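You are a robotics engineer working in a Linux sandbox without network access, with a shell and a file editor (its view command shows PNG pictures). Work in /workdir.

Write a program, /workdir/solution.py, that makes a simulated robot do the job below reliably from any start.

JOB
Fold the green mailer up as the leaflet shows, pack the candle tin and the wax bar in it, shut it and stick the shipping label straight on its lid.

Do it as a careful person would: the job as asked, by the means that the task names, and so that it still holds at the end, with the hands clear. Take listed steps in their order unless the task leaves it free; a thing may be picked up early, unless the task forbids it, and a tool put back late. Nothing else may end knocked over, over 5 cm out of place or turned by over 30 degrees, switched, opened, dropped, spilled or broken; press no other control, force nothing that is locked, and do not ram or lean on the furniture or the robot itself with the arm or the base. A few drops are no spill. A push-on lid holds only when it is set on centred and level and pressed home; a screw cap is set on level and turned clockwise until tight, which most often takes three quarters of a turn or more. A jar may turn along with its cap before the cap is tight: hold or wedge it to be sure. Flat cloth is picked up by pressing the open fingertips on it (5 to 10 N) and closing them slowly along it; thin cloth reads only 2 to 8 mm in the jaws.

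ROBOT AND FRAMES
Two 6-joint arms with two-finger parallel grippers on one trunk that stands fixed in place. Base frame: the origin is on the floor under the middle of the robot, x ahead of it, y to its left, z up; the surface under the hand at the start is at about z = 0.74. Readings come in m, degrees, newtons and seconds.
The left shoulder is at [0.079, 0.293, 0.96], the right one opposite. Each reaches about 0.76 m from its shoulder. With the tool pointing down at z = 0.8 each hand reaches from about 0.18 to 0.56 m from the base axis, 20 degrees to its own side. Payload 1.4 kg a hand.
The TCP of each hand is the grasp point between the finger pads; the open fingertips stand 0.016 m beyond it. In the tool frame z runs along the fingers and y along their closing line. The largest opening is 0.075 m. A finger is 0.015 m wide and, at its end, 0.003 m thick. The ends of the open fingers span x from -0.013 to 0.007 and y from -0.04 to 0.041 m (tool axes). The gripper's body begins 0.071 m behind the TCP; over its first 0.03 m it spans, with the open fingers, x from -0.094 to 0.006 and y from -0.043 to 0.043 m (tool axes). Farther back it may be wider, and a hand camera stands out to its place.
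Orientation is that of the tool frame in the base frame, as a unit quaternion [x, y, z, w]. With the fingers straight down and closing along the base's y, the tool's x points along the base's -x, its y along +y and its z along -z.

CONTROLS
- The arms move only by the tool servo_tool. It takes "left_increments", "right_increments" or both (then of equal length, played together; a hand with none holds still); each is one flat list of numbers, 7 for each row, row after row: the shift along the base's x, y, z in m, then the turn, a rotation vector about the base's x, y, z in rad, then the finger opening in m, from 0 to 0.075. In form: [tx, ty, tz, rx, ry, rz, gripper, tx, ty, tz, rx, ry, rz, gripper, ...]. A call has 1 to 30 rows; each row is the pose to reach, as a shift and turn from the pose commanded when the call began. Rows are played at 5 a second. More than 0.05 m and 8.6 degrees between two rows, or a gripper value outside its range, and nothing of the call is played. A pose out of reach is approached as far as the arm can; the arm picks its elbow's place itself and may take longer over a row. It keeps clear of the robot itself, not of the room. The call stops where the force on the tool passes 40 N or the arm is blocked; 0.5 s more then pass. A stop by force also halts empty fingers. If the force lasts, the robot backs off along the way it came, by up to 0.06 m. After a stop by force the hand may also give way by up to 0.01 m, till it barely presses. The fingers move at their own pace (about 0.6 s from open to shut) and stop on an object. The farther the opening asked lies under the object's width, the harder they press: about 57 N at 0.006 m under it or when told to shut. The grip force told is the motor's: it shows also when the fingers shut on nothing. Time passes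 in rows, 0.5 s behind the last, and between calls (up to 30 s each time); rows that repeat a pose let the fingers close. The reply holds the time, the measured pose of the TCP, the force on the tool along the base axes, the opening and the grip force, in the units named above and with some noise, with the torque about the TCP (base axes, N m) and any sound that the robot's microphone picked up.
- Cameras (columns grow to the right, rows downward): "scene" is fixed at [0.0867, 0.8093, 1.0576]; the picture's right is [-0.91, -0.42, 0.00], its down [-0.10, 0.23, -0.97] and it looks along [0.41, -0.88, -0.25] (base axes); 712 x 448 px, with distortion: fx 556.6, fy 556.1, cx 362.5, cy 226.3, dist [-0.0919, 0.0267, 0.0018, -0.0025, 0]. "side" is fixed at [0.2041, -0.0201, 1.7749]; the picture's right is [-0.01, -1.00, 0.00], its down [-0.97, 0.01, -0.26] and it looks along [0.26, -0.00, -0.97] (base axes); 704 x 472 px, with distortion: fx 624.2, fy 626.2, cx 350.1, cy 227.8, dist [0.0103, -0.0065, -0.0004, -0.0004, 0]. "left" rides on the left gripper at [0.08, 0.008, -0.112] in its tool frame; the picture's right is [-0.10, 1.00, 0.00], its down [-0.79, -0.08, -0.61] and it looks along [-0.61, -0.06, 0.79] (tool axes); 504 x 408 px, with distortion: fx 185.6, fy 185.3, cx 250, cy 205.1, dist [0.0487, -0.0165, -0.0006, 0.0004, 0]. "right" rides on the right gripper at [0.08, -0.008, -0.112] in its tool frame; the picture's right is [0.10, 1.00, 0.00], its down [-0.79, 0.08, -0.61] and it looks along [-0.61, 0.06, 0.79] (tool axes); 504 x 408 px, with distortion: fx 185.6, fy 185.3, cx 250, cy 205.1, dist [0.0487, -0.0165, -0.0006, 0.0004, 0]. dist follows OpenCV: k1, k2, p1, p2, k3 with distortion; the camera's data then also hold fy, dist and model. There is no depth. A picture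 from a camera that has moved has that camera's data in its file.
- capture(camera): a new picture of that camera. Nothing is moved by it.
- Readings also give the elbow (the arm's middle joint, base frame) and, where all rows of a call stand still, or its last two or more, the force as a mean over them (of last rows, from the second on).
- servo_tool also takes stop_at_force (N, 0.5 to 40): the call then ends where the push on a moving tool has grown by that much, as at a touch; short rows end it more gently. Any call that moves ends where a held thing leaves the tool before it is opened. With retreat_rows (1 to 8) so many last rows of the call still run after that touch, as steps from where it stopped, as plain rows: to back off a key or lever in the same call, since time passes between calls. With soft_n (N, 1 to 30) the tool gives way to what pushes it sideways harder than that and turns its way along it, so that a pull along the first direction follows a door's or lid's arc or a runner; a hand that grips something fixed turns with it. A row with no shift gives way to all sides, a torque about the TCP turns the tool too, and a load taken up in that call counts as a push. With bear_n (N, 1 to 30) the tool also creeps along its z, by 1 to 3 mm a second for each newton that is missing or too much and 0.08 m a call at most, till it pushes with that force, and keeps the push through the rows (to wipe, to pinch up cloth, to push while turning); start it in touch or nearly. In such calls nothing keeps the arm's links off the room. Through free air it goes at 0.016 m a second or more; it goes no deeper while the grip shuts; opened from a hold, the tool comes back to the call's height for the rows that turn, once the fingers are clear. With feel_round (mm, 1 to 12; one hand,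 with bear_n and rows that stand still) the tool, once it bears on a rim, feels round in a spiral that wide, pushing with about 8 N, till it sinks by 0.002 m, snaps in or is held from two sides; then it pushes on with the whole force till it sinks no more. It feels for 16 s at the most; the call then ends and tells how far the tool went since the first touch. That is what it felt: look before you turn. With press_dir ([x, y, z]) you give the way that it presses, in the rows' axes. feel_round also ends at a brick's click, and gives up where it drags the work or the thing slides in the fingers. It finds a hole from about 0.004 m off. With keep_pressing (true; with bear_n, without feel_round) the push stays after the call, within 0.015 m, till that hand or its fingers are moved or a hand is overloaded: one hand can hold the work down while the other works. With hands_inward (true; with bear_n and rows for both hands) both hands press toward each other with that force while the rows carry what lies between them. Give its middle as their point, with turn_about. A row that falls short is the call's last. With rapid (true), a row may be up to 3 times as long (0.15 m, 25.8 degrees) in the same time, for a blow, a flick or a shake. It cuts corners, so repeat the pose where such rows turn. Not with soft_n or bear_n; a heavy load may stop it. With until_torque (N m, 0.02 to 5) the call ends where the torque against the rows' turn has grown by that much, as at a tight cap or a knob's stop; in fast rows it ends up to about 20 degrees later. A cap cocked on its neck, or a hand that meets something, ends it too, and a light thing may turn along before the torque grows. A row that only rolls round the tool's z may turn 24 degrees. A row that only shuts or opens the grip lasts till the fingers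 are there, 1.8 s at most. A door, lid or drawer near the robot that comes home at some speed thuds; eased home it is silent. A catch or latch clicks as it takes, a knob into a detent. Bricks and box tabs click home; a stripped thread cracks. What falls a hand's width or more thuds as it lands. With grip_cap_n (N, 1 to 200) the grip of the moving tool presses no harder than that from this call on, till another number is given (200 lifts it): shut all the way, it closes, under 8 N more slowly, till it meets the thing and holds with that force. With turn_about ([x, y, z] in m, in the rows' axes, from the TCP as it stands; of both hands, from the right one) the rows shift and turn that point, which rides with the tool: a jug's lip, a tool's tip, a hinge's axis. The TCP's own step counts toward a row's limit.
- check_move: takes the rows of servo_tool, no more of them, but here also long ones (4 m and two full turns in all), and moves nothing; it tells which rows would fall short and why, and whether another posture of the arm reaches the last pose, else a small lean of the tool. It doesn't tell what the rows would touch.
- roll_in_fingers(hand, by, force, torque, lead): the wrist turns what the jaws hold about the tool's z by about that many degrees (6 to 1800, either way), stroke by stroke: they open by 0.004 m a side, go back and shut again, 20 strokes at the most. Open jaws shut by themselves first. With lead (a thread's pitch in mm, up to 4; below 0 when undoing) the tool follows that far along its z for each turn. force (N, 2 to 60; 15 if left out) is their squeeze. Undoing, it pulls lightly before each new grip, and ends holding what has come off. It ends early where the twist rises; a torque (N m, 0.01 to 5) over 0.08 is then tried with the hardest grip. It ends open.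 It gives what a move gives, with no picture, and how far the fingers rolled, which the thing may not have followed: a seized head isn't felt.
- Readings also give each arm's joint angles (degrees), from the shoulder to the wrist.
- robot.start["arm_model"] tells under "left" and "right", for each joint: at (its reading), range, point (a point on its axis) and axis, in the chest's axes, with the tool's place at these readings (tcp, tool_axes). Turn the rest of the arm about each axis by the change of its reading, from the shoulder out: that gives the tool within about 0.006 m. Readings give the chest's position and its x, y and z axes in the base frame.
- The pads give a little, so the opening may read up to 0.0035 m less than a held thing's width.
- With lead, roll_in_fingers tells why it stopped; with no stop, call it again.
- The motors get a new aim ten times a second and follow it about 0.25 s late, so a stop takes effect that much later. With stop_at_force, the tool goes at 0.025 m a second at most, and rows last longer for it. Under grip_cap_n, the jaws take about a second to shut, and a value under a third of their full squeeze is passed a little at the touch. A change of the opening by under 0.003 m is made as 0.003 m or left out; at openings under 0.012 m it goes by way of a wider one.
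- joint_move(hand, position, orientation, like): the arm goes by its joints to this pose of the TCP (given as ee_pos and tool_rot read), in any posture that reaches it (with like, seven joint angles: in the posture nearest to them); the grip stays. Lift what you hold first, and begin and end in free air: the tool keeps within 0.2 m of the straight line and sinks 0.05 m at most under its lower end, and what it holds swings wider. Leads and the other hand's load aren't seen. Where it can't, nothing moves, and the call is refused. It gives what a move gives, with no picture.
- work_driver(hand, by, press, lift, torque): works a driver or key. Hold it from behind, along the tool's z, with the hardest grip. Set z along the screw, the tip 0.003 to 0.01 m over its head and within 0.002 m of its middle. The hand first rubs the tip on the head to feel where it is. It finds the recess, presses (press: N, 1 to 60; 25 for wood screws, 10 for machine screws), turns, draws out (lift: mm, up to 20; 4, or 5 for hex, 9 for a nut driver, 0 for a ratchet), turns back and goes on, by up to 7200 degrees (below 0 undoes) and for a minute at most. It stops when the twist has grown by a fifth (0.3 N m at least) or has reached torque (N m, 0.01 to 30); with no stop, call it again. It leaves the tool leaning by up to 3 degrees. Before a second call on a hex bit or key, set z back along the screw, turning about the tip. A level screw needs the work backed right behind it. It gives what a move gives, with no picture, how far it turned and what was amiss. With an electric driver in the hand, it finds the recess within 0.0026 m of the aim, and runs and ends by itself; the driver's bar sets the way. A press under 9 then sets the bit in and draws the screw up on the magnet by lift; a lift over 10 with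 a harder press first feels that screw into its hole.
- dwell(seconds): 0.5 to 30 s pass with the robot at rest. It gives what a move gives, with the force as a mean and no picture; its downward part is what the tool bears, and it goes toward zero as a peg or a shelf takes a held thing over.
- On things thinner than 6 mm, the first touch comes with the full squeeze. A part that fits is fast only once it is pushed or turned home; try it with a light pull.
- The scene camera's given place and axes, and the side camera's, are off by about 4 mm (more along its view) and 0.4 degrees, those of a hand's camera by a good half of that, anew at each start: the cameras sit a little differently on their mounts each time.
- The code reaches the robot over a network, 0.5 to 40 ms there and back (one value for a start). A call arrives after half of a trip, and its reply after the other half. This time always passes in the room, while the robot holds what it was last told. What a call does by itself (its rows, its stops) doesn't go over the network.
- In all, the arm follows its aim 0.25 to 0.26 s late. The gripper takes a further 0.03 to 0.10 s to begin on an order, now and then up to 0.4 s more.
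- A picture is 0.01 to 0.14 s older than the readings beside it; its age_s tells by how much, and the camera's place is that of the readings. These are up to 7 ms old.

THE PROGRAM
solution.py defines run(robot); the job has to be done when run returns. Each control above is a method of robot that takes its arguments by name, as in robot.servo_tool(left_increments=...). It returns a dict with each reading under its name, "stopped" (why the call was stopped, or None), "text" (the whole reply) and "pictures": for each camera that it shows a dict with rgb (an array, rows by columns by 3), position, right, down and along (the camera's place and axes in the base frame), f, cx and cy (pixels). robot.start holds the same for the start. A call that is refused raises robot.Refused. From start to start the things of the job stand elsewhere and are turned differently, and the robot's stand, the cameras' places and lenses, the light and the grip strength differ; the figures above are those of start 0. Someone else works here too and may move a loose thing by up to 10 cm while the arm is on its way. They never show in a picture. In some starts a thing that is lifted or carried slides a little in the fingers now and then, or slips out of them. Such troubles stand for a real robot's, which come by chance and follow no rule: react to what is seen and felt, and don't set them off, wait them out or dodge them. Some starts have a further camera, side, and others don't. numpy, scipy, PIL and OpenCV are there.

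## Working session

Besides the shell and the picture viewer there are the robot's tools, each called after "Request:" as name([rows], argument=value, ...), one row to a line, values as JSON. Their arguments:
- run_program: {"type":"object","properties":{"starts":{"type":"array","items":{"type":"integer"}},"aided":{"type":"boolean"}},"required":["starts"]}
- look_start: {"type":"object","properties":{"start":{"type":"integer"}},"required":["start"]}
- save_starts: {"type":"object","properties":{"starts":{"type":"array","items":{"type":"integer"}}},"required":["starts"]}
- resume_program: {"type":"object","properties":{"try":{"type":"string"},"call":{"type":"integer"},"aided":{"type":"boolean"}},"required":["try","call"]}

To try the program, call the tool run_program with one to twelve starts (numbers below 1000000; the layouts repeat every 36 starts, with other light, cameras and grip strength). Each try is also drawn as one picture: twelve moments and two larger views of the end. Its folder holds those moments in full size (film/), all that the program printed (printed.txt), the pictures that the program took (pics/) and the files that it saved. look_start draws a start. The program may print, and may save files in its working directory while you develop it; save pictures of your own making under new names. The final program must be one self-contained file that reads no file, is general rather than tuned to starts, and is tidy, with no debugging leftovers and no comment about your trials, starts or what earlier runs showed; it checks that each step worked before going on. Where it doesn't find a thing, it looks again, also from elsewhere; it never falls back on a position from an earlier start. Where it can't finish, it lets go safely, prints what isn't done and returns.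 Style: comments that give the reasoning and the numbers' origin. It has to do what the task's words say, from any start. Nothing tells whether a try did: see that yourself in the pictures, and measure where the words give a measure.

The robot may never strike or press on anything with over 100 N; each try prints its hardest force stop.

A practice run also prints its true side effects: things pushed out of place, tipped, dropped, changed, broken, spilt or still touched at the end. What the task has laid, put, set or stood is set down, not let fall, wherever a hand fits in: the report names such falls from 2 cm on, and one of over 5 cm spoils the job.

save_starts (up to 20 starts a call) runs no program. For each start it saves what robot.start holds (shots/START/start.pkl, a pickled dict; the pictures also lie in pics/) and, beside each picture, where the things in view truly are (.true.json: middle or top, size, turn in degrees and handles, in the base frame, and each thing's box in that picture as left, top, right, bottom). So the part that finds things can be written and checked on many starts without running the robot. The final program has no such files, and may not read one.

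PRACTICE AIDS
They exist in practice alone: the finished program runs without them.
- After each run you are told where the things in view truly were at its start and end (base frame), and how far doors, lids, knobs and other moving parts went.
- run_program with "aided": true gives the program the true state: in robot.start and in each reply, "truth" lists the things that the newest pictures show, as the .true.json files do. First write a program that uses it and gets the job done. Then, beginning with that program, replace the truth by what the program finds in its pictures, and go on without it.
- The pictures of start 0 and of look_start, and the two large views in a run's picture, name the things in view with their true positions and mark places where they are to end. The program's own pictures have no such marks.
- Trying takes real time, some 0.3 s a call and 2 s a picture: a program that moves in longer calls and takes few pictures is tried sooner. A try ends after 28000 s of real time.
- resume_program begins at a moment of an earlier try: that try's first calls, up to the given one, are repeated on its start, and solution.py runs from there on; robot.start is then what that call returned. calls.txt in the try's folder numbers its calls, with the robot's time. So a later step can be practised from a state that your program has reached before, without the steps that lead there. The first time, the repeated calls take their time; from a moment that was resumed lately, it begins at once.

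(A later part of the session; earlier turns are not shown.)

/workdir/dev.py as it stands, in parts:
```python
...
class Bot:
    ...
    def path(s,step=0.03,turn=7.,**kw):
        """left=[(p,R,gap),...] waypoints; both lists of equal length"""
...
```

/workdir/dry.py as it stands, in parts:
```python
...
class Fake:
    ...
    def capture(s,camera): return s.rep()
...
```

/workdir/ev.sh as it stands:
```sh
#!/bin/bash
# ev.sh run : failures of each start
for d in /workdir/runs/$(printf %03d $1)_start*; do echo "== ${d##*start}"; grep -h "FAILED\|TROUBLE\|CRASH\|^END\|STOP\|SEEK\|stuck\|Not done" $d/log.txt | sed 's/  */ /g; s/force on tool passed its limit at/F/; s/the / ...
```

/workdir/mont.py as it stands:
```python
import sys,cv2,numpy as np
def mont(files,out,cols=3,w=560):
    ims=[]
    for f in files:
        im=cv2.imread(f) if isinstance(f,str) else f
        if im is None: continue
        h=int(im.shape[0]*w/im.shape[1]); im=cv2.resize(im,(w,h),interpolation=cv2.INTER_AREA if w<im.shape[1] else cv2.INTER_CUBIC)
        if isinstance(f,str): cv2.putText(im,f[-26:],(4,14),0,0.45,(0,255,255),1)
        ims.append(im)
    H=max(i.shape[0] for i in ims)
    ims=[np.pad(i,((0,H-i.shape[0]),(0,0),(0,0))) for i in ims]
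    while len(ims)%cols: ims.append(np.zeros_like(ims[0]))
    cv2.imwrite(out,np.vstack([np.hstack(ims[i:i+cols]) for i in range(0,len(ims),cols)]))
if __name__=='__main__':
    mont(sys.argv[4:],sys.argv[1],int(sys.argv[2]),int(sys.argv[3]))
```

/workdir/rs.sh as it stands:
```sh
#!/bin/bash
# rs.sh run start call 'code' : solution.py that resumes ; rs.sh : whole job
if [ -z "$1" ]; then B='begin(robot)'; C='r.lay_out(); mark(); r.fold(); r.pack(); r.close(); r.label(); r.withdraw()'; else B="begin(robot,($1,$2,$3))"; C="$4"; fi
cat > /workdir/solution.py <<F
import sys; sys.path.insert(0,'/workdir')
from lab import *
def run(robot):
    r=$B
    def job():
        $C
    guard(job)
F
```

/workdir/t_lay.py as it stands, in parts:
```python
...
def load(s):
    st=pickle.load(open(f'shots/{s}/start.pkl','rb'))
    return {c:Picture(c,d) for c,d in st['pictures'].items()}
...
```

```bash
cd /workdir; cmp solution.py sol_114.py && echo same; cat check.py | head -30; python3 check.py 114
```

```text
same
"""check.py RUN : the last look into the open box, and the last look at the lid, of each start"""
import sys,glob,json,cv2,numpy as np,os
from mont import mont
tiles=[]
for d in sorted(glob.glob('runs/%03d_start*'%int(sys.argv[1]))):
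    if os.path.exists(d+'/printed.txt') and 'Not done' in open(d+'/printed.txt').read(): continue
    fs=sorted(glob.glob(d+'/pics/*_left.png'),key=lambda f:int(os.path.basename(f).split('_')[0])); best=None
    for f in fs:
        j=json.load(open(f[:-3]+'json')); j=j.get('camera_data',j); p,a=np.array(j['position']),np.array(j['along'])
        if abs(p[1])<0.09 and a[0]>0.7 and 0.86<p[2]<0.96 and p[0]<0.36: best=f
    a=(255*(cv2.imread(best)[35:155,130:380]/255.)**0.55).astype(np.uint8)
    t=a; cv2.putText(t,d.split('start')[1],(3,14),0,0.5,(0,255,255),1); tiles.append(t)
mont(tiles,'v/a.png',4,250)
```

View /workdir/v/a.png

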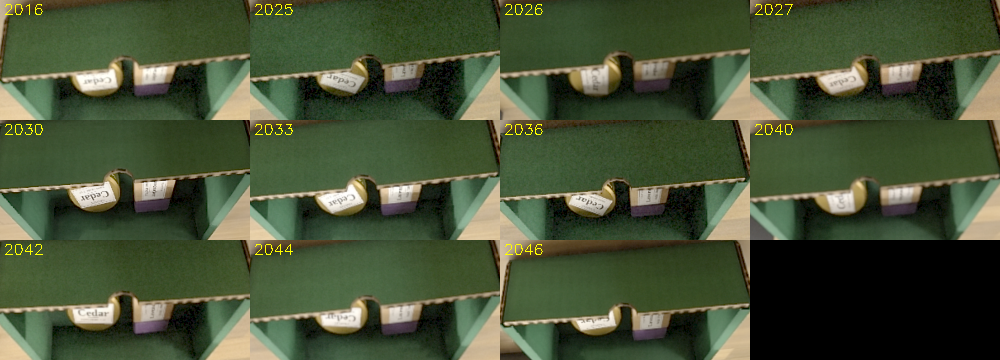

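```bash
cd /workdir; python3 - <<'E'
import glob,cv2,os,json,numpy as np
from mont import mont
tiles=[]
for d in sorted(glob.glob('runs/114_start*')):
    fs=sorted(glob.glob(d+'/pics/*_left.png')+glob.glob(d+'/pics/*_right.png'),key=lambda f:int(os.path.basename(f).split('_')[0]))
    im=cv2.imread(fs[-1])[40:260,110:390].copy(); cv2.putText(im,d.split('start')[1],(3,14),0,0.5,(0,255,255),1); tiles.append(im)
mont(tiles,'v/b.png',6,230)
E
```

```text
(no output)
```

View /workdir/v/b.png

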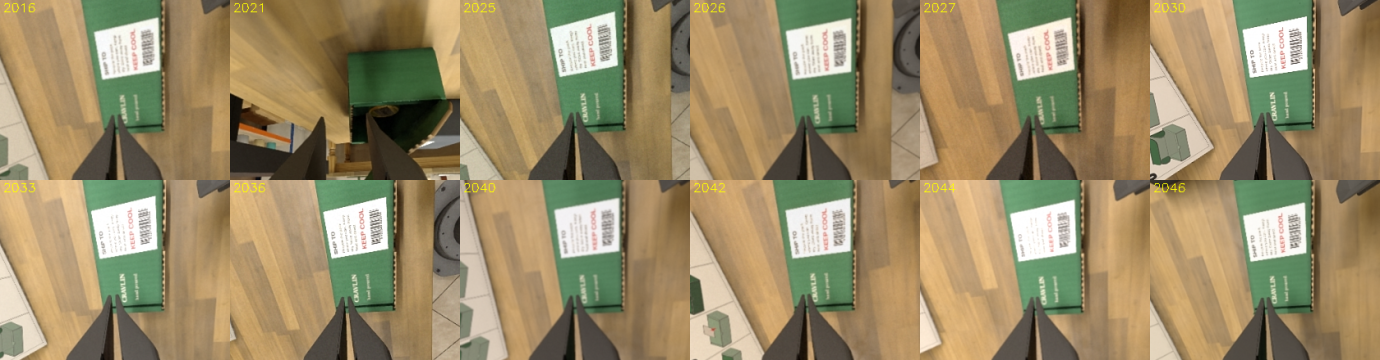

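```bash
cd /workdir; ls runs/114_start2021/pics | grep png | tail -50 | sed 's/.png//' | tr '\n' ' '; echo; cat src/g_shut.py
```

```text
411_right 412_scene 413_side 431_left 432_scene 433_side 443_left 444_scene 445_side 448_left 459_left 460_scene 461_side 483_left 484_scene 485_side 487_left 488_scene 489_side 492_left 503_left 504_scene 505_side 524_left 525_scene 526_side 530_left 531_scene 532_side 545_left 546_right 547_scene 548_side 550_left 551_scene 552_side 564_left 565_right 566_scene 567_side 569_left 570_scene 571_side 583_left 584_right 585_scene 586_side 588_left 589_scene 590_side 


# ------------------------------------------------------------------------------ shutting

class Shutting(Packing):

    def at_wing(self, hand, wing, gap, reach=30, lid=0, up=56, off=0):
        """The near fingertip on the outer face of a wing; the far one is behind the lid."""
        s = SIGN[hand]
        point = vec(-reach * sin(wing) + off * cos(wing), s * (82.5 + reach * cos(wing) + off * sin(wing)), up)
        return self.box().pose(vec(45, 0, 64.5) + rot(-lid * Y) @ point, tool(hand, 55, 0.7 * lid, 90), gap,
                               vec(-6, -s * gap / 2, 16))

    def crease_wing(self, hand):
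        """Push a wing round, then pinch it flat against the lid, so that it stays well folded."""
        self.move({hand: [self.at_wing(hand, 0, 20, 80, up=100), self.at_wing(hand, 0, 20, 75, off=25)]})
        self.settle({hand: self.at_wing(hand, 0, 20, off=25)}, 1)
        self.track({hand: [self.at_wing(hand, wing, gap, off=4) for wing, gap in (
            (0, 20), (30, 30), (60, 45), (90, 48), (120, 42), (145, 32), (165, 20), (174, 10))]})
        self.shut(hand, 20)
        self.track({hand: [self.at_wing(hand, wing, gap, off=4) for wing, gap in (
            (150, 32), (120, 44), (90, 50), (60, 50))]})
        self.move({hand: [self.at_wing(hand, 20, 50, 60, up=70)]})
        self.belief.expect(f"{hand} wing", 92, 3)
        self.creased.add(hand)

    def at_tuck(self, hand, lid, tuck, reach, gap, ahead=None, push=0, press=0):
        """Fingertips so far along the tuck flap; they push the lid shut, or press it on its crease."""
        turn = rot(-lid * Y)
        point = vec(45, SIGN[hand] * 15, 64.5) + turn @ (89.5 * Z + rot(-tuck * Y) @ Z * reach)
        return self.box().pose(point, tool(hand, 32, lid + tuck if ahead is None else ahead, 90), gap,
                               load=turn @ vec(-push, 0, -press))

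    def hold_tuck(self, hand):
        """Steady the box by the tuck flap, and hold it upright."""
        def near(reach, ahead=0, gap=56):
            lid, tuck = self.belief["lid"], self.belief["tuck"]
            return self.at_tuck(hand, lid, tuck, reach, gap, min(lid + tuck + ahead, 75))

        self.move({hand: [self.box().pose((20, SIGN[hand] * 130, 240), tool(hand, 32, 15, 75), 40), near(85, 15)]})
        self.belief.loosen("lid", 4)
        self.belief.loosen("tuck", 4)
        self.look(hand, *self.fixed, slid=3)
        self.track({hand: [near(70, 10), near(45, 4), near(22), near(22, gap=30)]})
        self.shut(hand, 30)
        require(self.has_card(hand), "the fingers missed the tuck flap")
        self.move({hand: [self.at_tuck(hand, 0, 0, 22, 0, press=3)]})
        for name in ("lid", "tuck"):
            self.belief.expect(name, 0, 3)

    def pin(self, hand, doubt=()):
        """Pin the box with one fingertip on a side wall and the other outside it, clear of the lid."""
        def corner(back):
            way = self.box().pose((-22, SIGN[hand] * 88, 67), tool(hand, 50), 12, vec(0, -SIGN[hand] * 6, 16))
            return way._replace(place=way.place - back * way.turn[:, 2])

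        self.move({hand: [corner(80), corner(25)]})
        self.look(hand, *self.fixed, slid=3, doubt=doubt)
        self.track({hand: [corner(back) for back in (20, 12, 6, 2, 1)]})
        self.press(hand, 20, 1)
        require(self.point(hand)[2] > TABLE + 52, "the finger missed the side wall")

    def crease_tuck(self, hand):
        """Break the held flap's crease; the wrist turns by 80 degrees, and the lid leans back for the rest.

        Bending a crease backwards undoes its set, so the way back keeps the flap well folded.
        """
        for way in (((-4, 20), (-10, 45), (-16, 70), (-22, 92), (-28, 110)), ((-10, 80), (5, 62), (15, 52), (25, 43))):
            self.move({hand: [self.at_tuck(hand, lid, tuck, 22, 0) for lid, tuck in way]}, step=10)
        self.leave(hand, 36, 45)
        self.belief.expect("tuck", 50, 5)
        self.belief.expect("lid", 14, 5)
        self.creased.add("tuck")
        mark()  #dbg

    def crease_lid(self, hand):
        """Push the lid down once with the flap outside, so that it stays more than half shut.

        The push is made on the pinned side, where it has little leverage to turn the box.
        """
        def behind(lid, reach=70, off=2):
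            point = vec(45, -SIGN[hand] * 25, 64.5) + rot(-lid * Y) @ vec(off, 0, reach)
            return self.box().pose(point, tool(hand, 42, 10, 90), SHUT, vec(6, 0, 16))

        lid = self.belief["lid"]
        self.move({hand: [self.box().pose((-70, 0, 215), tool(hand, 40, 35, 90), SHUT), behind(lid, 135, 20)]})
        self.track({hand: [behind(lid, 100, 22), behind(lid, 75, 18)]
                    + [behind(angle) for angle in np.linspace(lid, 86, 7)]})
        self.move({hand: [behind(angle) for angle in (70, 55, 35)]})
        self.belief.expect("lid", 45, 6)
        mark()  #dbg

    def on_lid(self, hand, lid, point, finger, load):
        """The near (1) or far (-1) fingertip at this point of the lid's frame, pushing with this load.

        The jaws are so wide that only one finger touches the card at a time.
        """
        s, turn = SIGN[hand], rot(-lid * Y)
        return self.box().pose(vec(45, -s * 22, 64.5) + turn @ point, tool(hand, 32, 14, 90), 64,
                               vec(6, -finger * s * 32, 16), turn @ load)

    def lead_tuck(self, hand):
        """Lead the tuck flap in behind the front wall with the near fingertip, which clings to it.

        The flap's tip clears the wall from 111 degrees on, with the lid at under 54.  It must not be
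        folded much further: its spring is what keeps the lid shut, and after 135 too little is left.
        """
        def on_flap(lid, tuck, above=0):
            turn = rot(-tuck * Y)
            push = np.interp(tuck, (55, 110), (0.5, 3)) * (above == 0)
            point = 89.5 * Z + turn @ vec(2 + above, 0, np.interp(tuck, (55, 100), (38, 31)))
            return self.on_lid(hand, lid, point, 1, -push * turn @ X)

        self.move({hand: [on_flap(self.belief["lid"] - 5, self.belief["tuck"] - 5, above) for above in (55, 30)]})
        self.belief.loosen("tuck", 5)
        self.look(hand, *self.fixed, slid=4, doubt=["lid"])
        lid, tuck = self.belief["lid"], self.belief["tuck"]
        way = [(lid, tuck, above) for above in (14, 7, 0)]
        way += [(np.interp(angle, (60, 100), (lid, 45)), angle) for angle in (60, 70, 80, 90, 100) if angle > tuck]
        self.track({hand: [on_flap(*step) for step in way]}, step=6)
        self.belief.expect("lid", 45, 5)
        self.belief.expect("tuck", 100, 8)
        self.look(hand, *self.fixed, slid=1, doubt=["lid", "tuck"])
        print('  flap', ints([self.belief["lid"], self.belief["tuck"]]), [self.robot.fresh.get(k, {}).get('now') for k in ('lid', 'tuck')])  #dbg
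        require(self.belief["lid"] > 30 and self.belief["tuck"] > 78, "the finger lost the tuck flap")
        fold = self.fold_to + 0.7 * np.clip(100 - self.belief["tuck"], -10, 12)  # as the finger is seen to be off
        self.fold_to += 5  # a flap that stays outside is folded further the next time
        way = [(45, fold - 10), (45, fold - 5), (45, fold), (50, fold), (56, fold), (62, fold)]
        self.track({hand: [on_flap(*step) for step in way]}, step=6)

    def press_lid(self, hand):
        """Take the lid down with the far fingertip, while the near one passes over the front wall."""
        self.track({hand: [self.on_lid(hand, lid, vec(2, 0, reach), -1, -push * X) for lid, reach, push in (
            (52, 48, 0), (58, 62, 0), (65, 66, 2), (71, 66, 3), (77, 66, 3), (82, 66, 3), (87, 66, 3))]}, 0.4)
        self.press(hand, 12)

    def crease_wings(self):
        """Each hand creases the wing on its side while the other holds the tuck flap; the right one last."""
        if R not in self.creased:
            self.move({R: [self.box().pose((0, -170, 200), tool(R, 30, 0, 60), 20)]})
            self.hold_tuck(L)
            self.crease_wing(R)
            self.leave(L, by=36)
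            self.move({L: [self.box().pose((40, 170, 220), tool(L, 40, 10, 90), 20)]})
        self.hold_tuck(R)
        if L not in self.creased:
            self.crease_wing(L)
        mark()  #dbg

    def close_once(self):
        if "tuck" in self.creased:
            self.pin(L)
        else:
            self.put_back()
            self.crease_wings()
            self.pin(L, ["left wing", "right wing"])
            self.creased = {side for side in SIGN if self.belief[side + " wing"] > 70}
            require(len(self.creased) == 2, "a wing stayed out")
            self.crease_tuck(R)
        if self.belief["lid"] < 33:
            self.crease_lid(R)
        if self.belief["lid"] < 64:  # with the lid any lower the flap is inside already
            self.lead_tuck(R)
        else:
            self.move({R: [self.on_lid(R, lid, vec(2, 0, reach), -1, 0 * X) for lid, reach in ((20, 120), (40, 70))]})
        self.press_lid(R)
        self.leave(R, 64)
        self.leave(L, 12)
        for name, angle in (("lid", 91), ("tuck", 90), ("left wing", 90), ("right wing", 90)):
            self.belief.expect(name, angle, 2)
        self.look(L, R, *self.fixed, slid=6, doubt=["lid", "tuck"])
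        require(self.belief["lid"] > 84, "the lid did not stay shut")
        mark()  #dbg

    def see_lid(self):
        self.retire(L, R)
        self.look(L, R, *self.fixed, slid=6, doubt=["lid", "tuck"])

    def close(self):
        self.creased, self.fold_to = set(), 115
        self.move({L: [self.box().pose((-30, 33, 180), tool(L, 0, 30), 40)]})
        attempt(self.close_once, self.see_lid)
```

```bash
cd /workdir; python3 - <<'E'
import cv2,mont
P='runs/114_start2021/pics/'
ims=[]
for n in (413,433,505,526,532,548,567,586):
    im=cv2.imread(P+f'{n}_side.png')[110:400,170:520].copy(); cv2.putText(im,str(n),(4,14),0,0.5,(0,255,255),1); ims.append(im)
for n in (525,531,547,566):
    im=cv2.imread(P+f'{n}_scene.png')[110:400,150:500].copy(); cv2.putText(im,str(n),(4,14),0,0.5,(0,255,255),1); ims.append(im)
mont.mont(ims,'/tmp/m.png',4,350)
E
sed -n 478,570p runs/114_start2021/calls.txt | awk '{printf "%s%s ", $1,($4=="capture"?"c":($4=="servo_tool"?"":"j"))}'; grep -h "^plan" runs/{099,100}_start5/log.txt
```

```text
478 479 480 481 482 483 484 485 486 487c 488c 489c 490 491 492 493c 494c 495c 496 497 498 499 500 501 502 503 504 505 506 507 508c 509c 510c 511c 512 513c 514c 515c 516 517 518 519 520 521 522 523 524 525 526 527c 528c 529c 530c 531 532c 533c 534c 535 536 537 538 539 540 541 542 543 544 545 546c 547c 548c 549c 550 551c 552c 553c 554 555 556 557 558 559 560 561 562 563 564 plan edge 248 fl(360 95)8 ba(360 105)8 le(360 70)-27 ri(360 65)-27 st(360 135)-20 sh(455 25)-59
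plan edge 248 fl(345 90 5)16/28 ba(360 100)12/6 le(365 100 -10)16/15 ea(365 30 -25)18/9 ri(365 60 -15)14/5 st(350 10 -25)20/30 sh(420 80 -5)20/7
```

View /tmp/m.png

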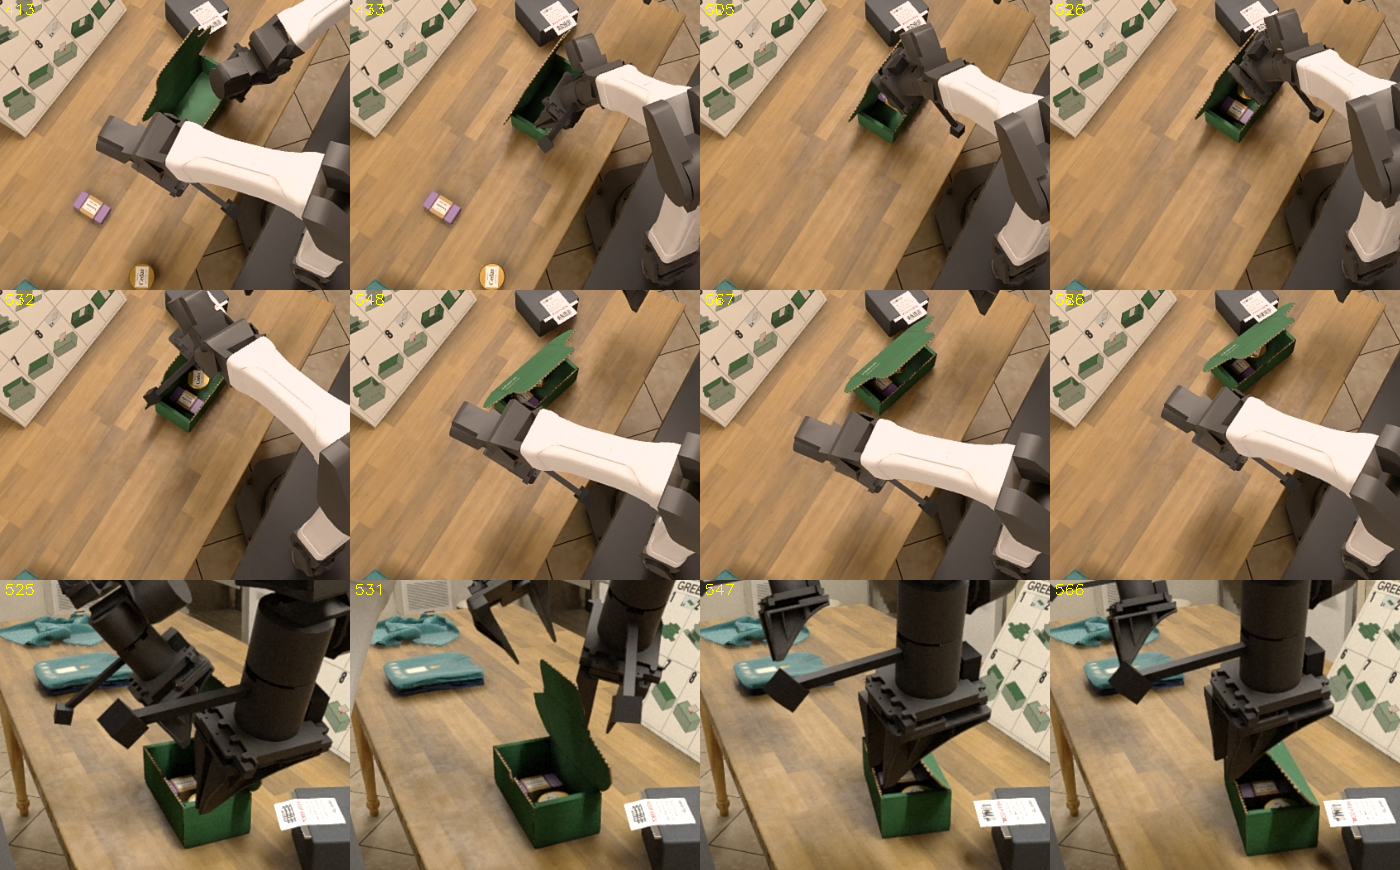

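```bash
cd /workdir; CUT=110 ./ev.sh 100 | grep -A8 "^== 5$" | grep -v "held thing"; python3 - <<'E'
import cv2,mont,json,numpy as np
P='runs/114_start2021/pics/'
ims=[P+'524_left.png',P+'530_left.png',P+'545_left.png',P+'550_left.png']
mont.mont(ims,'/tmp/m.png',4,350)
for n in ('503','524','530','545','550','569'):
    j=json.load(open(P+n+'_left.json')); j=j.get('camera_data',j); print(n,np.round(j['position'],3),np.round(j['along'],2))
E
sed -n 486,512p runs/114_start2021/calls.txt | awk '{printf "%s:%s%s ", $1,$2,($4=="capture"?"c":($4=="servo_tool"?"":"j"))}'; grep -n '"shut"' -B1 -A7 src/d_layout.py | cut -d- -f2- | cut -c1-150 | head -60
```

```text
== 5
 SEEK 347 (-15 5 0 0 0 0)
 FAILED 412 fingers missed wax bar ('require', 29)
 SEEK 461 (10 0 1 -0 -0 -3)
 SEEK 570 (20 0 -0 0 -1 14)
 stuck 723 0.91 (2 0 2)
END 732 lab(-0 -20 64 1) lid=92 tuck=88 F=89 B=91 Lwing=92 Rwing=89
503 [0.28  0.131 0.912] [ 0.95 -0.12 -0.29]
524 [0.279 0.093 0.911] [ 0.95 -0.11 -0.29]
530 [0.433 0.232 1.03 ] [ 0.   -0.94 -0.35]
545 [0.243 0.312 1.039] [ 0.65 -0.25 -0.71]
550 [0.467 0.329 0.886] [-0.26 -0.93 -0.26]
569 [0.467 0.287 0.881] [-0.28 -0.92 -0.28]
486:573.1 487:573.2c 488:573.2c 489:573.2c 490:579.8 491:582.1 492:585.9 493:585.9c 494:585.9c 495:586.0c 496:592.7 497:593.5 498:594.2 499:595.2 500:597.5 501:598.5 502:599.4 503:600.3 504:601.0 505:601.8 506:602.5 507:606.6 508:606.6c 509:606.6c 510:606.6c 511:606.7c 512:619.5                     (L, (-45, 55, 33), (38, 0, 90))]),
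112, 62, -125, 210)), 445, 60, [-15, -10, -5, 0],
                  [(L, (45, 120, 120), (55, 0, 90)), (R, (45, -120, 120), (55, 0, 90)),
                   (R, (45, -15, 176), (32, 0, 90)), (L, (45, 15, 176), (32, 0, 90)),
                   (R, (-28, -20, 73), (19, 68, -83))]),
}


def cells(points):
-
            return min(leeway(L, low), leeway(L, self.at_thing(frame, 100, 75, lean)),
 165 if standing else 99,
                       self.clear[cells(jaws)].min(), self.clear[cells(camera)] + 25,
                       np.linalg.norm(parts - self.spots[other].origin, axis=1).min() - RADIUS[other])

        skews = [0] if packing else range(-32, 33, 8)
        turns = ([(spot.yaw + end + skew, abs(skew)) for end in (0, 180) for skew in skews] if thing == WAX
                 else [(yaw, 0) for yaw in range(-90, 91, 15)])
        grips = [(Frame(*spot.origin[:2], wrap(yaw)), lean, skew + abs(wrap(yaw)) / 10 + lean / 5)
```

View /tmp/m.png

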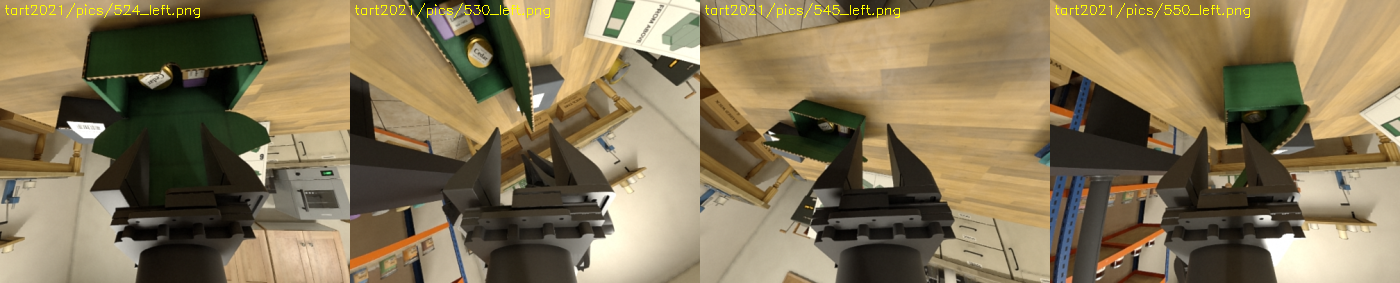

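```bash
cd /workdir; cat > solution.py <<'E'
def run(robot):
    s=robot.start
    print(s['text'][:260].replace('\n',' '))
    robot.capture(camera='scene')
E
```

```text
(no output)
```

Request:
resume_program(try="114_start2021", call=492, aided=true)

```text
start 2021: the program ran to its end; ended at 586 s after 1 calls; force stops 0; side effects: none; picture: runs/115_start2021/film.png
truly, at the start (base frame, m): green mailer middle [0.376, 0.122, 0.741], turned -66.0 degrees; candle tin middle [0.327, 0.472, 0.75], turned -60.0 degrees; green mailer inside top [0.38, 0.124, 0.743], turned -66.0 degrees; wax bar middle [0.517, 0.379, 0.749], turned -30.0 degrees; shipping label middle [0.504, -0.11, 0.815], turned -114.0 degrees; green mailer right front ear middle [0.35, -0.009, 0.741], turned to -0.0 degrees (shut 90.0, open 0.0); green mailer front wall middle [0.305, 0.091, 0.741], turned to 0.0 degrees (shut 90.0, open 0.0); green mailer right outer wall middle [0.426, 0.007, 0.741], turned to -0.0 degrees (shut 90.0, open 0.0); green mailer right wall top middle [0.44, -0.025, 0.741], turned to -0.0 degrees (shut 90.0, open 0.0); green mailer right inner wall middle [0.453, -0.056, 0.741], turned to -0.0 degrees (shut 90.0, open 0.0); green mailer left front ear middle [0.262, 0.193, 0.741], turned to -0.0 degrees (shut 90.0, open 0.0); folded teal t-shirt middle [0.442, 0.685, 0.771], turned -89.0 degrees; green mailer right back ear middle [0.49, 0.052, 0.741], turned to 0.0 degrees (shut 90.0, open 0.0); green mailer back wall middle [0.448, 0.153, 0.741], turned to -0.0 degrees (shut 90.0, open 0.0); folded blue t-shirt middle [0.445, 0.689, 0.75], turned -91.0 degrees; green mailer left outer wall middle [0.326, 0.237, 0.741], turned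 to -0.0 degrees (shut 90.0, open 0.0)
truly, at the end (base frame, m): green mailer middle [0.433, 0.072, 0.741], turned -95.0 degrees; candle tin middle [0.44, 0.044, 0.753], turned -63.0 degrees; green mailer inside top [0.437, 0.072, 0.743], turned -95.0 degrees; wax bar middle [0.436, 0.107, 0.752], turned -3.0 degrees; shipping label middle [0.504, -0.11, 0.813], turned -114.0 degrees; green mailer tuck flap middle [0.462, 0.07, 0.921], turned to 0.6 degrees (shut 90.0, open 0.0); green mailer right lid wing middle [0.465, -0.035, 0.848], turned to 1.1 degrees (shut 90.0, open 0.0); green mailer lid middle [0.473, 0.069, 0.849], turned to 9.4 degrees (shut 90.0, open 0.0); green mailer left lid wing middle [0.481, 0.174, 0.848], turned to 1.3 degrees (shut 90.0, open 0.0); green mailer right wall top middle [0.426, -0.018, 0.805], turned to 77.6 degrees (shut 90.0, open 0.0); green mailer left wall top middle [0.44, 0.162, 0.804], turned to 94.3 degrees (shut 90.0, open 0.0); green mailer right outer wall middle [0.426, -0.021, 0.773], turned to 89.7 degrees (shut 90.0, open 0.0); green mailer right inner wall middle [0.426, -0.014, 0.775], turned to 101.6 degrees (shut 90.0, open 0.0); green mailer right back ear middle [0.452, -0.02, 0.772], turned to 89.4 degrees (shut 90.0, open 0.0); green mailer right front ear middle [0.4, -0.015, 0.771], turned to 89.4 degrees (shut 90.0, open 0.0); green mailer front wall middle [0.387, 0.076, 0.773], turned to 90.5 degrees (shut 90.0, open 0.0)
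truly, parts that move: green mailer right front ear turns from 90 (shut) to 0 (open) degrees: -0 at the start, -0 to 159 on the way, 89.4 at the end; green mailer front wall turns from 90 (shut) to 0 (open) degrees: 0 at the start, -26 to 112.2 on the way, 90.5 at the end; green mailer right outer wall turns from 90 (shut) to 0 (open) degrees: -0 at the start, -6.7 to 90.4 on the way, 89.7 at the end; green mailer right wall top turns from 90 (shut) to 0 (open) degrees: -0 at the start, -0.9 to 96.3 on the way, 77.6 at the end; green mailer right inner wall turns from 90 (shut) to 0 (open) degrees: -0 at the start, -0.1 to 109.5 on the way, 101.6 at the end; green mailer left front ear turns from 90 (shut) to 0 (open) degrees: -0 at the start, -0 to 148.3 on the way, 89.4 at the end; green mailer right back ear turns from 90 (shut) to 0 (open) degrees: 0 at the start, 0 to 139.7 on the way, 89.4 at the end; green mailer back wall turns from 90 (shut) to 0 (open) degrees: -0 at the start, -0 to 120.9 on the way, 89.3 at the end
time: 585.9 left_ee_pos: [0.4345, 0.104, 0.9776] left_tool_rot: [0.729, 0.602, -0.071, 0.318] left_force: [3.2, -0.9, 0.9] left_torque: [0.01, 0.07, -0.02] left_finger_gap: 0.0563 left_grip_force: 0.1 left_joint angles: [24.1, 8.1, 0.0, 102.1, 38.5, 67.2, -70.
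```

```bash
cd /workdir; cp sol_114.py solution.py; awk '$2>=545 && $2<=585' runs/100_start5/log.txt | sed 's/  */ /g; s/-0\([ )]\)/0\1/g' | grep -v "^MARK" | cut -c1-140 | head -32
```

```text
t 545 pin:62 L(-25 93 60)~(1 -1 -2)F(-2 0 3)g14 r(41 -14 174)~(0 1 2)F(-1 0 5)g2 | 
t 546 pin:62 L(-26 92 60)~(1 -2 -2)F(-1 0 3)g14 r(41 -14 174)~(0 1 2)F(-1 0 6)g2 | 
t 547 pin:62 L(-25 92 60)~(1 -1 -3)F(-6 1 3)g14 r(41 -14 174)~(0 1 2)F(-1 0 4)g2 | 
t 548 pin:62 L(-25 91 59)~(1 -1 -4)F(-4 2 5)g14 r(41 -14 174)~(0 1 2)F(-1 -1 4)g2 | 
t 549 pin:62 L(-26 91 60)~(2 0 -5)F(-3 2 6)g11 r(41 -14 174)~(0 1 2)F(-1 -2 4)g2 | 
t 550 pin:62 L(-26 90 60)~(2 0 -6)F(-2 3 7)g11 r(41 -14 174)~(0 1 2)F(0 -1 4)g2 | 
t 551 pin:62 L(-26 87 64)~(0 -1 5)F(1 4 22)g12 r(41 -14 174)~(0 1 2)F(0 -1 4)g2 | Ltop=94 Lin=85
t 552 crease_tuck:71 l(-26 87 64)~(0 -1 5)F(2 3 20)g12 R(64 -16 150)~(-1 3 -4)F(-3 -2 4)g2 | tuck=106 lid=-20
t 553 crease_tuck:71 l(-26 87 64)~(1 0 5)F(2 3 20)g12 R(-13 -16 155)~(-3 3 -1)F(4 1 2)g2 | tuck=46 lid=22
t 554 crease_tuck:72 l(-26 88 64)~(1 0 5)F(3 4 19)g12 R(-14 -15 155)~(-2 2 -1)F(0 -2 1)g36 | tuck=52 lid=10
t 555 crease_tuck:72 l(-26 88 64)~(1 0 5)F(2 4 20)g12 R(-52 -34 167)~(1 -5 2)F(2 3 -2)g36 | lid=7
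t 556 crease_lid:87 l(-26 88 64)~(1 0 5)F(3 3 19)g12 R(29 32 205)~(-2 0 0)F(-6 -5 -1)g5 | 
t 557 crease_lid:88 l(-26 88 64)~(1 0 5)F(3 4 20)g12 R(34 30 169)~(2 1 2)F(1 -1 2)g5 | 
t 558 crease_lid:88 l(-26 88 64)~(1 0 6)F(7 6 21)g12 R(45 33 157)~(-4 1 -10)F(-4 -8 12)g4 | lid=-1
t 559 crease_lid:88 l(-26 87 64)~(2 1 5)F(2 2 18)g12 R(39 32 156)~(-20 -6 -23)F(0 -8 17)g4 | lid=4 (454 79 0 0 0) can(15 -29)
t 560 crease_lid:88 l(-26 87 64)~(2 1 5)F(0 1 18)g12 R(8 33 135)~(-14 -9 -12)F(4 2 4)g4 | lid=28
t 561 crease_lid:88 l(-26 87 64)~(2 1 5)F(0 3 20)g12 R(-6 29 122)~(-13 -7 -5)F(7 4 2)g4 | lid=45
t 562 crease_lid:88 l(-25 88 64)~(2 2 5)F(2 0 18)g12 R(-15 29 114)~(-11 -4 -3)F(8 4 0)g4 | lid=54 (450 77 0 0 -2)
t 563 crease_lid:88 l(-25 88 64)~(2 2 5)F(3 0 19)g12 R(-28 27 103)~(-7 0 0)F(6 4 0)g4 | lid=66
t 564 crease_lid:88 l(-25 88 64)~(2 2 5)F(3 0 17)g12 R(-33 29 94)~(-5 2 -2)F(2 1 3)g5 | lid=73
t 565 crease_lid:88 l(-25 88 64)~(2 2 5)F(3 0 18)g12 R(-35 36 83)~(-6 0 -4)F(1 -1 3)g5 | lid=81
t 566 crease_lid:90 l(-25 88 64)~(2 2 5)F(3 1 19)g12 R(-2 34 127)~(-4 -3 -1)F(-3 -1 0)g5 | lid=41
t 567 lead_tuck:115 l(-26 88 64)~(2 2 5)F(2 0 18)g12 R(-56 33 143)~(5 1 0)F(0 0 2)g64 | 
 SEEK 570 (20 0 0 0 -1 14)
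 chose 570 lid 55>49/41
 see 570 lead_tuck:116 287 Ltop=80/94 Lin=99/85 err(-3 3 0 0 0 0) 
t 571 lead_tuck:120 l(-25 87 64)~(2 2 5)F(2 0 18)g12 R(-22 32 156)~(-2 -1 -1)F(-4 -3 -1)g64 | 
t 572 lead_tuck:120 l(-25 88 64)~(2 2 5)F(3 0 18)g12 R(-24 31 149)~(-3 -2 -2)F(0 0 1)g64 | 
t 573 lead_tuck:120 l(-25 87 64)~(2 2 5)F(2 0 17)g12 R(-29 26 139)~(0 2 0)F(-1 -3 1)g64 | 
t 574 lead_tuck:120 l(-25 87 64)~(2 2 5)F(1 0 19)g12 R(-29 26 133)~(3 4 1)F(-1 0 2)g64 | tuck=57 lid=43
t 575 lead_tuck:120 l(-25 87 64)~(2 2 5)F(1 1 17)g12 R(-28 27 124)~(6 5 4)F(-5 -4 2)g64 | tuck=67
t 576 lead_tuck:120 l(-25 87 64)~(2 2 5)F(2 0 17)g12 R(-24 27 120)~(9 6 5)F(-3 -2 3)g64 | tuck=75 lid=45
```

```bash
cd /workdir; cat > solution.py <<'E'
def run(robot):
    s=robot.start
    print(s['text'][:230].replace('\n',' '))
    robot.capture(camera='scene')
E
```

```text
(no output)
```

Request:
resume_program(try="114_start2021", call=500, aided=true)

```text
start 2021: the program ran to its end; ended at 598 s after 1 calls; force stops 0; side effects: sp mailer flap is still touched; picture: runs/116_start2021/film.png
truly, at the start (base frame, m): green mailer middle [0.376, 0.122, 0.741], turned -66.0 degrees; candle tin middle [0.327, 0.472, 0.75], turned -60.0 degrees; green mailer inside top [0.38, 0.124, 0.743], turned -66.0 degrees; wax bar middle [0.517, 0.379, 0.749], turned -30.0 degrees; shipping label middle [0.504, -0.11, 0.815], turned -114.0 degrees; green mailer right front ear middle [0.35, -0.009, 0.741], turned to -0.0 degrees (shut 90.0, open 0.0); green mailer front wall middle [0.305, 0.091, 0.741], turned to 0.0 degrees (shut 90.0, open 0.0); green mailer right outer wall middle [0.426, 0.007, 0.741], turned to -0.0 degrees (shut 90.0, open 0.0); green mailer right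 wall top middle [0.44, -0.025, 0.741], turned to -0.0 degrees (shut 90.0, open 0.0); green mailer right inner wall middle [0.453, -0.056, 0.741], turned to -0.0 degrees (shut 90.0, open 0.0); green mailer left front ear middle [0.262, 0.193, 0.741], turned to -0.0 degrees (shut 90.0, open 0.0); folded teal t-shirt middle [0.442, 0.685, 0.771], turned -89.0 degrees; green mailer right back ear middle [0.49, 0.052, 0.741], turned to 0.0 degrees (shut 90.0, open 0.0); green mailer back wall middle [0.448, 0.153, 0.741], turned to -0.0 degrees (shut 90.0, open 0.0); folded blue t-shirt middle [0.445, 0.689, 0.75], turned -91.0 degrees; green mailer left outer wall middle [0.326, 0.237, 0.741], turned to -0.0 degrees (shut 90.0, open 0.0)
truly, at the end (base frame, m): green mailer middle [0.444, 0.071, 0.77], turned -95.0 degrees; candle tin middle [0.463, 0.042, 0.768], turned -69.0 degrees; green mailer inside top [0.448, 0.071, 0.769], turned -95.0 degrees; wax bar middle [0.459, 0.105, 0.774], turned -5.0 degrees; shipping label middle [0.504, -0.11, 0.813], turned -114.0 degrees; green mailer tuck flap middle [0.445, 0.071, 0.88], turned to 11.0 degrees (shut 90.0, open 0.0); green mailer front wall middle [0.427, 0.073, 0.823], turned to 90.5 degrees (shut 90.0, open 0.0); green mailer lid middle [0.493, 0.067, 0.826], turned to 76.4 degrees (shut 90.0, open 0.0); green mailer left wall top middle [0.49, 0.158, 0.819], turned to 95.1 degrees (shut 90.0, open 0.0); green mailer left lid wing middle [0.506, 0.171, 0.828], turned to -13.4 degrees (shut 90.0, open 0.0); green mailer left inner wall middle [0.47, 0.156, 0.795], turned to 84.2 degrees (shut 90.0, open 0.0); green mailer left outer wall middle [0.471, 0.163, 0.795], turned to 89.5 degrees (shut 90.0, open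 0.0); green mailer right lid wing middle [0.49, -0.037, 0.829], turned to -15.2 degrees (shut 90.0, open 0.0); green mailer right wall top middle [0.475, -0.022, 0.819], turned to 93.9 degrees (shut 90.0, open 0.0); green mailer right inner wall middle [0.457, -0.016, 0.795], turned to 85.4 degrees (shut 90.0, open 0.0); green mailer back wall middle [0.5, 0.067, 0.766], turned to 89.1 degrees (shut 90.0, open 0.0)
truly, parts that move: green mailer right front ear turns from 90 (shut) to 0 (open) degrees: -0 at the start, -0 to -0 on the way, -0 at the end; green mailer front wall turns from 90 (shut) to 0 (open) degrees: 0 at the start, 0 to 90.5 on the way, 90.5 at the end; green mailer right outer wall turns from 90 (shut) to 0 (open) degrees: -0 at the start, -0 to 89.7 on the way, 89.7 at the end; green mailer right wall top turns from 90 (shut) to 0 (open) degrees: -0 at the start, -0 to 93.9 on the way, 93.9 at the end; green mailer right inner wall turns from 90 (shut) to 0 (open) degrees: -0 at the start, -0 to 101.6 on the way, 85.4 at the end; green mailer left front ear turns from 90 (shut) to 0 (open) degrees: -0 at the start, -0 to 89.4 on the way, 89.4 at the end; green mailer right back ear turns from 90 (shut) to 0 (open) degrees: 0 at the start, 0 to 0 on the way, 0 at the end; green mailer back wall turns from 90 (shut) to 0 (open) degrees: -0 at the start, -0 to 89.3 on the way, 89.1 at the end
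time: 597.5 left_ee_pos: [0.4217, 0.1043, 0.9092] left_tool_rot: [0.724, 0.623, -0.118, 0.271] left_force: [-2.5, 1.3, 4.6] left_mean force: [-1.96, 2.0, 5.41] left_torque: [-0.01, -0.1, 0.04] left_finger_gap: 0.0 left_grip_force:
```

```bash
cd /workdir; cp sol_114.py solution.py; sed -n 150,272p src/b_see.py
```

```text
            turn, eye = extra @ turn, extra @ eye + shift + x[self.at[pic.camera + " shift"]]
        return turn, eye

    def take_in(self, pic, place=None, turn=None, load=None):
        """Give a new picture its camera's pose; a hand's picture comes with the tool's reading."""
        if pic.camera in SIGN:
            pic.joints = joint_axes(pic.camera, place, turn)
            pic.strain = strain(*pic.joints, place + turn @ TIP, load)
            kept, at = self.kept(pic.camera, pic.joints[0]), self.at[pic.camera + " play"]
            self.x[at] *= kept
            self.cov[at, :] *= kept
            self.cov[:, at] *= kept
            self.loosen(pic.camera + " play", self.PLAY * np.sqrt(1 - kept ** 2))
            self.posture[pic.camera] = pic.joints[0]
        pic.turn, pic.eye = self.camera_pose(pic, self.x)

    def outline(self, pic):
        """Border points that should stand against the background, with their outward normals."""
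        turns, shifts = poses = self.poses()
        turns, shifts = turns[RIM_PANEL], shifts[RIM_PANEL]
        points = np.einsum("nij,nj->ni", turns, RIM) + shifts
        out, up = np.einsum("nij,nj->ni", turns, RIM_OUT), turns[:, :, 2]
        pixels = pic.project(points)
        along = unit(pic.project(points + np.cross(up, out)) - pixels + 1e-9)
        normals = along[:, ::-1] * vec(1, -1)
        normals *= np.sign(np.sum((pic.project(points + out) - pixels) * normals, 1))[:, None]
        # The cut edges are brown like the table, so the green ends with the face that is seen.
        face = np.sign(np.sum((pic.eye - points) * up, 1))[:, None]
        pixels = pic.project(points + face * up * HALF_CARD)
        good = np.all((pixels > 4) & (pixels < vec(*pic.card.shape[::-1]) - 5), 1)
        good &= np.abs(np.sum(unit(pic.eye - points) * up, 1)) > 0.15
        good &= (face[:, 0] > 0) | (points[:, 2] > self["z"] + 6)  # a wall's foot is lost in shadow
        cut = np.sum((pic.project(points - face * up * HALF_CARD) - pixels) * normals, 1).clip(0)
        for beyond in (1.5, 4):
            rays = pic.rays(pixels + (cut[:, None] + beyond) * normals)
            good[good] = ~meets_card(pic.eye, rays[good], poses)
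        return RIM_PANEL[good], (RIM + face * Z * HALF_CARD)[good], normals[good]

    def slopes(self, pic, panels, points, normals):
        """Pixels of these points, and how far they move along their normals with each value."""
        def pixels(x, poses=None, pose=None):
            turns, shifts = poses or self.poses(x)
            world = np.einsum("nij,nj->ni", turns[panels], points) + shifts[panels]
            return pic.project(world, pose or self.camera_pose(pic, x))

        now, poses = pixels(self.x), self.poses()
        slopes = np.zeros((len(points), len(self.x)))
        for name, at in self.at.items():
            if np.ndim(at) and (name in ("box", "creases") or name.split()[0] == pic.camera):
                for i in at:
                    x = self.x.copy()
                    x[i] += 0.05
                    moved = pixels(x, poses if name.split()[0] == pic.camera else None)
                    slopes[:, i] = np.sum((moved - now) * normals, 1) / 0.05
        return now, slopes

    @staticmethod
    def edges(pic, pixels, normals, reach):
        """Distance along each normal to the nearest step from card to background, or nan."""
        steps = np.arange(-reach.max() - 2, reach.max() + 2.1, 0.5)
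        line = pixels[:, None] + steps[:, None] * normals[:, None]
        green, bare = pic.sample(pic.green, line), pic.sample(pic.bare, line) > 0.9
        windows = np.lib.stride_tricks.sliding_window_view(green, 9, axis=1)
        drop = windows[..., 0] - windows[..., -1]
        good = (windows[..., 0] > 0.13) & bare[:, 8:] & (np.abs(steps[4:-4]) <= reach[:, None])
        score = np.where(good, drop * (1 - 0.3 * np.abs(steps[4:-4]) / reach[:, None]), 0)
        best, rows = score.argmax(1), np.arange(len(pixels))
        window = windows[rows, best]
        share = np.clip((window - window[:, -1:]) / (drop[rows, best, None] + 1e-9), 0, 1)
        return np.where(score.max(1) > 0.12, steps[best] + 0.5 * share.sum(1) - 0.25, np.nan)

    def fit(self, pics):
        """Fit everything to the card's outline in these pictures, coarse to fine.

        Returns the number of outline points that were found where the result has them.
        """
        prior, weight = self.x.copy(), np.linalg.inv(self.cov)
        total, gaps = weight, np.zeros(0)
        for reach in (26, 18, 12, 8, 5, 3, 3):
            rows, gaps = [np.zeros((0, len(prior)))], [[]]
            for pic in pics:
                panels, points, normals = self.outline(pic)
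                if len(points):
                    pixels, slopes = self.slopes(pic, panels, points, normals)
                    likely = 3 + 3 * np.sqrt(np.sum(slopes @ self.cov * slopes, 1))
                    found = self.edges(pic, pixels, normals, np.minimum(likely, reach))
                    rows.append(slopes[np.isfinite(found)])
                    gaps.append(found[np.isfinite(found)])
            rows, gaps, step = np.vstack(rows), np.concatenate(gaps), np.zeros(len(prior))
            for _ in range(4):
                # Neighbours share their errors, so each point counts as good to 1.5 px only.
                trust = 1 / 1.5 ** 2 / (1 + ((gaps - rows @ step) / (reach / 4)) ** 2)
                total = weight + rows.T * trust @ rows
                step = np.linalg.solve(total, rows.T * trust @ gaps + weight @ (prior - self.x))
            self.x += step
            for pic in pics:
                pic.turn, pic.eye = self.camera_pose(pic, self.x)
        self.cov = np.linalg.inv(total)
        return int(np.sum(np.abs(gaps) < 1.5))

    def misfit(self, pics, names):
        """A function of these values that tells the area, in mm squared, where box and pictures disagree."""
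        def posed(values):
            x = self.x.copy()
            x[[self.at[name] for name in names]] = values
            return self.poses(x)

        def area(values):
            poses = posed(values)
            return sum(np.sum(meets_card(eye, rays, poses, np.flatnonzero(moving)) != card) * cell
                       for eye, rays, card, cell in views)

        views, moving = [], np.any(posed(1)[0] != posed(2)[0], (1, 2))
        for pic in pics:
            size = np.linalg.norm(self["box"][:3] - pic.eye) / pic.focal[0]
            stride = max(1, round(3.5 / size))
            card, bare = pic.card[::stride, ::stride], pic.bare[::stride, ::stride]
            rays = pic.rays(stride * np.argwhere(card | bare)[:, ::-1])
            near = np.linalg.norm(np.cross(unit(rays), self["box"][:3] - pic.eye), axis=1) < 270
            near &= ~meets_card(pic.eye, rays, self.poses(), np.flatnonzero(~moving))
            views.append((pic.eye, rays[near], card[card | bare][near], (stride * size) ** 2))
        return area
```

```bash
cd /workdir; ./rs.sh
```

```text
(no output)
```

Request:
run_program(starts=[2021], aided=true)

```text
start 2021: the program ran to its end; ended at 879 s after 769 calls; force stops 0; side effects: none; picture: runs/117_start2021/film.png
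truly, at the start (base frame, m): green mailer middle [0.376, 0.122, 0.741], turned -66.0 degrees; candle tin middle [0.327, 0.472, 0.75], turned -60.0 degrees; green mailer inside top [0.38, 0.124, 0.743], turned -66.0 degrees; wax bar middle [0.517, 0.379, 0.749], turned -30.0 degrees; shipping label middle [0.504, -0.11, 0.815], turned -114.0 degrees; green mailer right front ear middle [0.35, -0.009, 0.741], turned to -0.0 degrees (shut 90.0, open 0.0); green mailer front wall middle [0.305, 0.091, 0.741], turned to 0.0 degrees (shut 90.0, open 0.0); green mailer right outer wall middle [0.426, 0.007, 0.741], turned to -0.0 degrees (shut 90.0, open 0.0); green mailer right wall top middle [0.44, -0.025, 0.741], turned to -0.0 degrees (shut 90.0, open 0.0); green mailer right inner wall middle [0.453, -0.056, 0.741], turned to -0.0 degrees (shut 90.0, open 0.0); green mailer left front ear middle [0.262, 0.193, 0.741], turned to -0.0 degrees (shut 90.0, open 0.0); folded teal t-shirt middle [0.442, 0.685, 0.771], turned -89.0 degrees; green mailer right back ear middle [0.49, 0.052, 0.741], turned to 0.0 degrees (shut 90.0, open 0.0); green mailer back wall middle [0.448, 0.153, 0.741], turned to -0.0 degrees (shut 90.0, open 0.0); folded blue t-shirt middle [0.445, 0.689, 0.75], turned -91.0 degrees; green mailer left outer wall middle [0.326, 0.237, 0.741], turned to -0.0 degrees (shut 90.0, open 0.0)
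truly, at the end (base frame, m): shipping label middle [0.464, 0.047, 0.804], turned -93.0 degrees; green mailer right wall top middle [0.462, -0.023, 0.804], turned to 94.3 degrees (shut 90.0, open 0.0); green mailer left wall top middle [0.474, 0.157, 0.804], turned to 94.0 degrees (shut 90.0, open 0.0); green mailer right front ear middle [0.435, -0.021, 0.772], turned to 89.4 degrees (shut 90.0, open 0.0); green mailer right outer wall middle [0.461, -0.026, 0.773], turned to 89.6 degrees (shut 90.0, open 0.0); green mailer right inner wall middle [0.462, -0.019, 0.773], turned to 85.1 degrees (shut 90.0, open 0.0); green mailer right lid wing middle [0.464, -0.012, 0.78], turned to 96.9 degrees (shut 90.0, open 0.0); green mailer left outer wall middle [0.474, 0.16, 0.773], turned to 89.6 degrees (shut 90.0, open 0.0); green mailer left lid wing middle [0.476, 0.147, 0.78], turned to 93.0 degrees (shut 90.0, open 0.0); green mailer left inner wall middle [0.474, 0.153, 0.773], turned to 85.4 degrees (shut 90.0, open 0.0); label feeder middle [0.544, -0.128, 0.777], turned -114.0 degrees; green mailer front wall middle [0.421, 0.07, 0.773], turned to 89.2 degrees (shut 90.0, open 0.0); green mailer tuck flap middle [0.424, 0.07, 0.772], turned to 88.1 degrees (shut 90.0, open 0.0); green mailer lid middle [0.468, 0.067, 0.802], turned to 91.5 degrees (shut 90.0, open 0.0); green mailer back wall middle [0.514, 0.064, 0.773], turned to 91.2 degrees (shut 90.0, open 0.0)
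truly, parts that move: green mailer right front ear turns from 90 (shut) to 0 (open) degrees: -0 at the start, -0 to 158.2 on the way, 89.4 at the end; green mailer front wall turns from 90 (shut) to 0 (open) degrees: 0 at the start, -26.9 to 112.2 on the way, 89.2 at the end; green mailer right outer wall turns from 90 (shut) to 0 (open) degrees: -0 at the start, -6.8 to 90.7 on the way, 89.6 at the end; green mailer right wall top turns from 90 (shut) to 0 (open) degrees: -0 at the start, -1.4 to 95.2 on the way, 94.3 at the end; green mailer right inner wall turns from 90 (shut) to 0 (open) degrees: -0 at the start, -0 to 109.2 on the way, 85.1 at the end; green mailer left front ear turns from 90 (shut) to 0 (open) degrees: -0 at the start, -0 to 151.2 on the way, 90 at the end; green mailer right back ear turns from 90 (shut) to 0 (open) degrees: 0 at the start, 0 to 135.7 on the way, 89.4 at the end; green mailer back wall turns from 90 (shut) to 0 (open) degrees: -0 at the start, -0 to 120.2 on the way, 91.2 at the end
```

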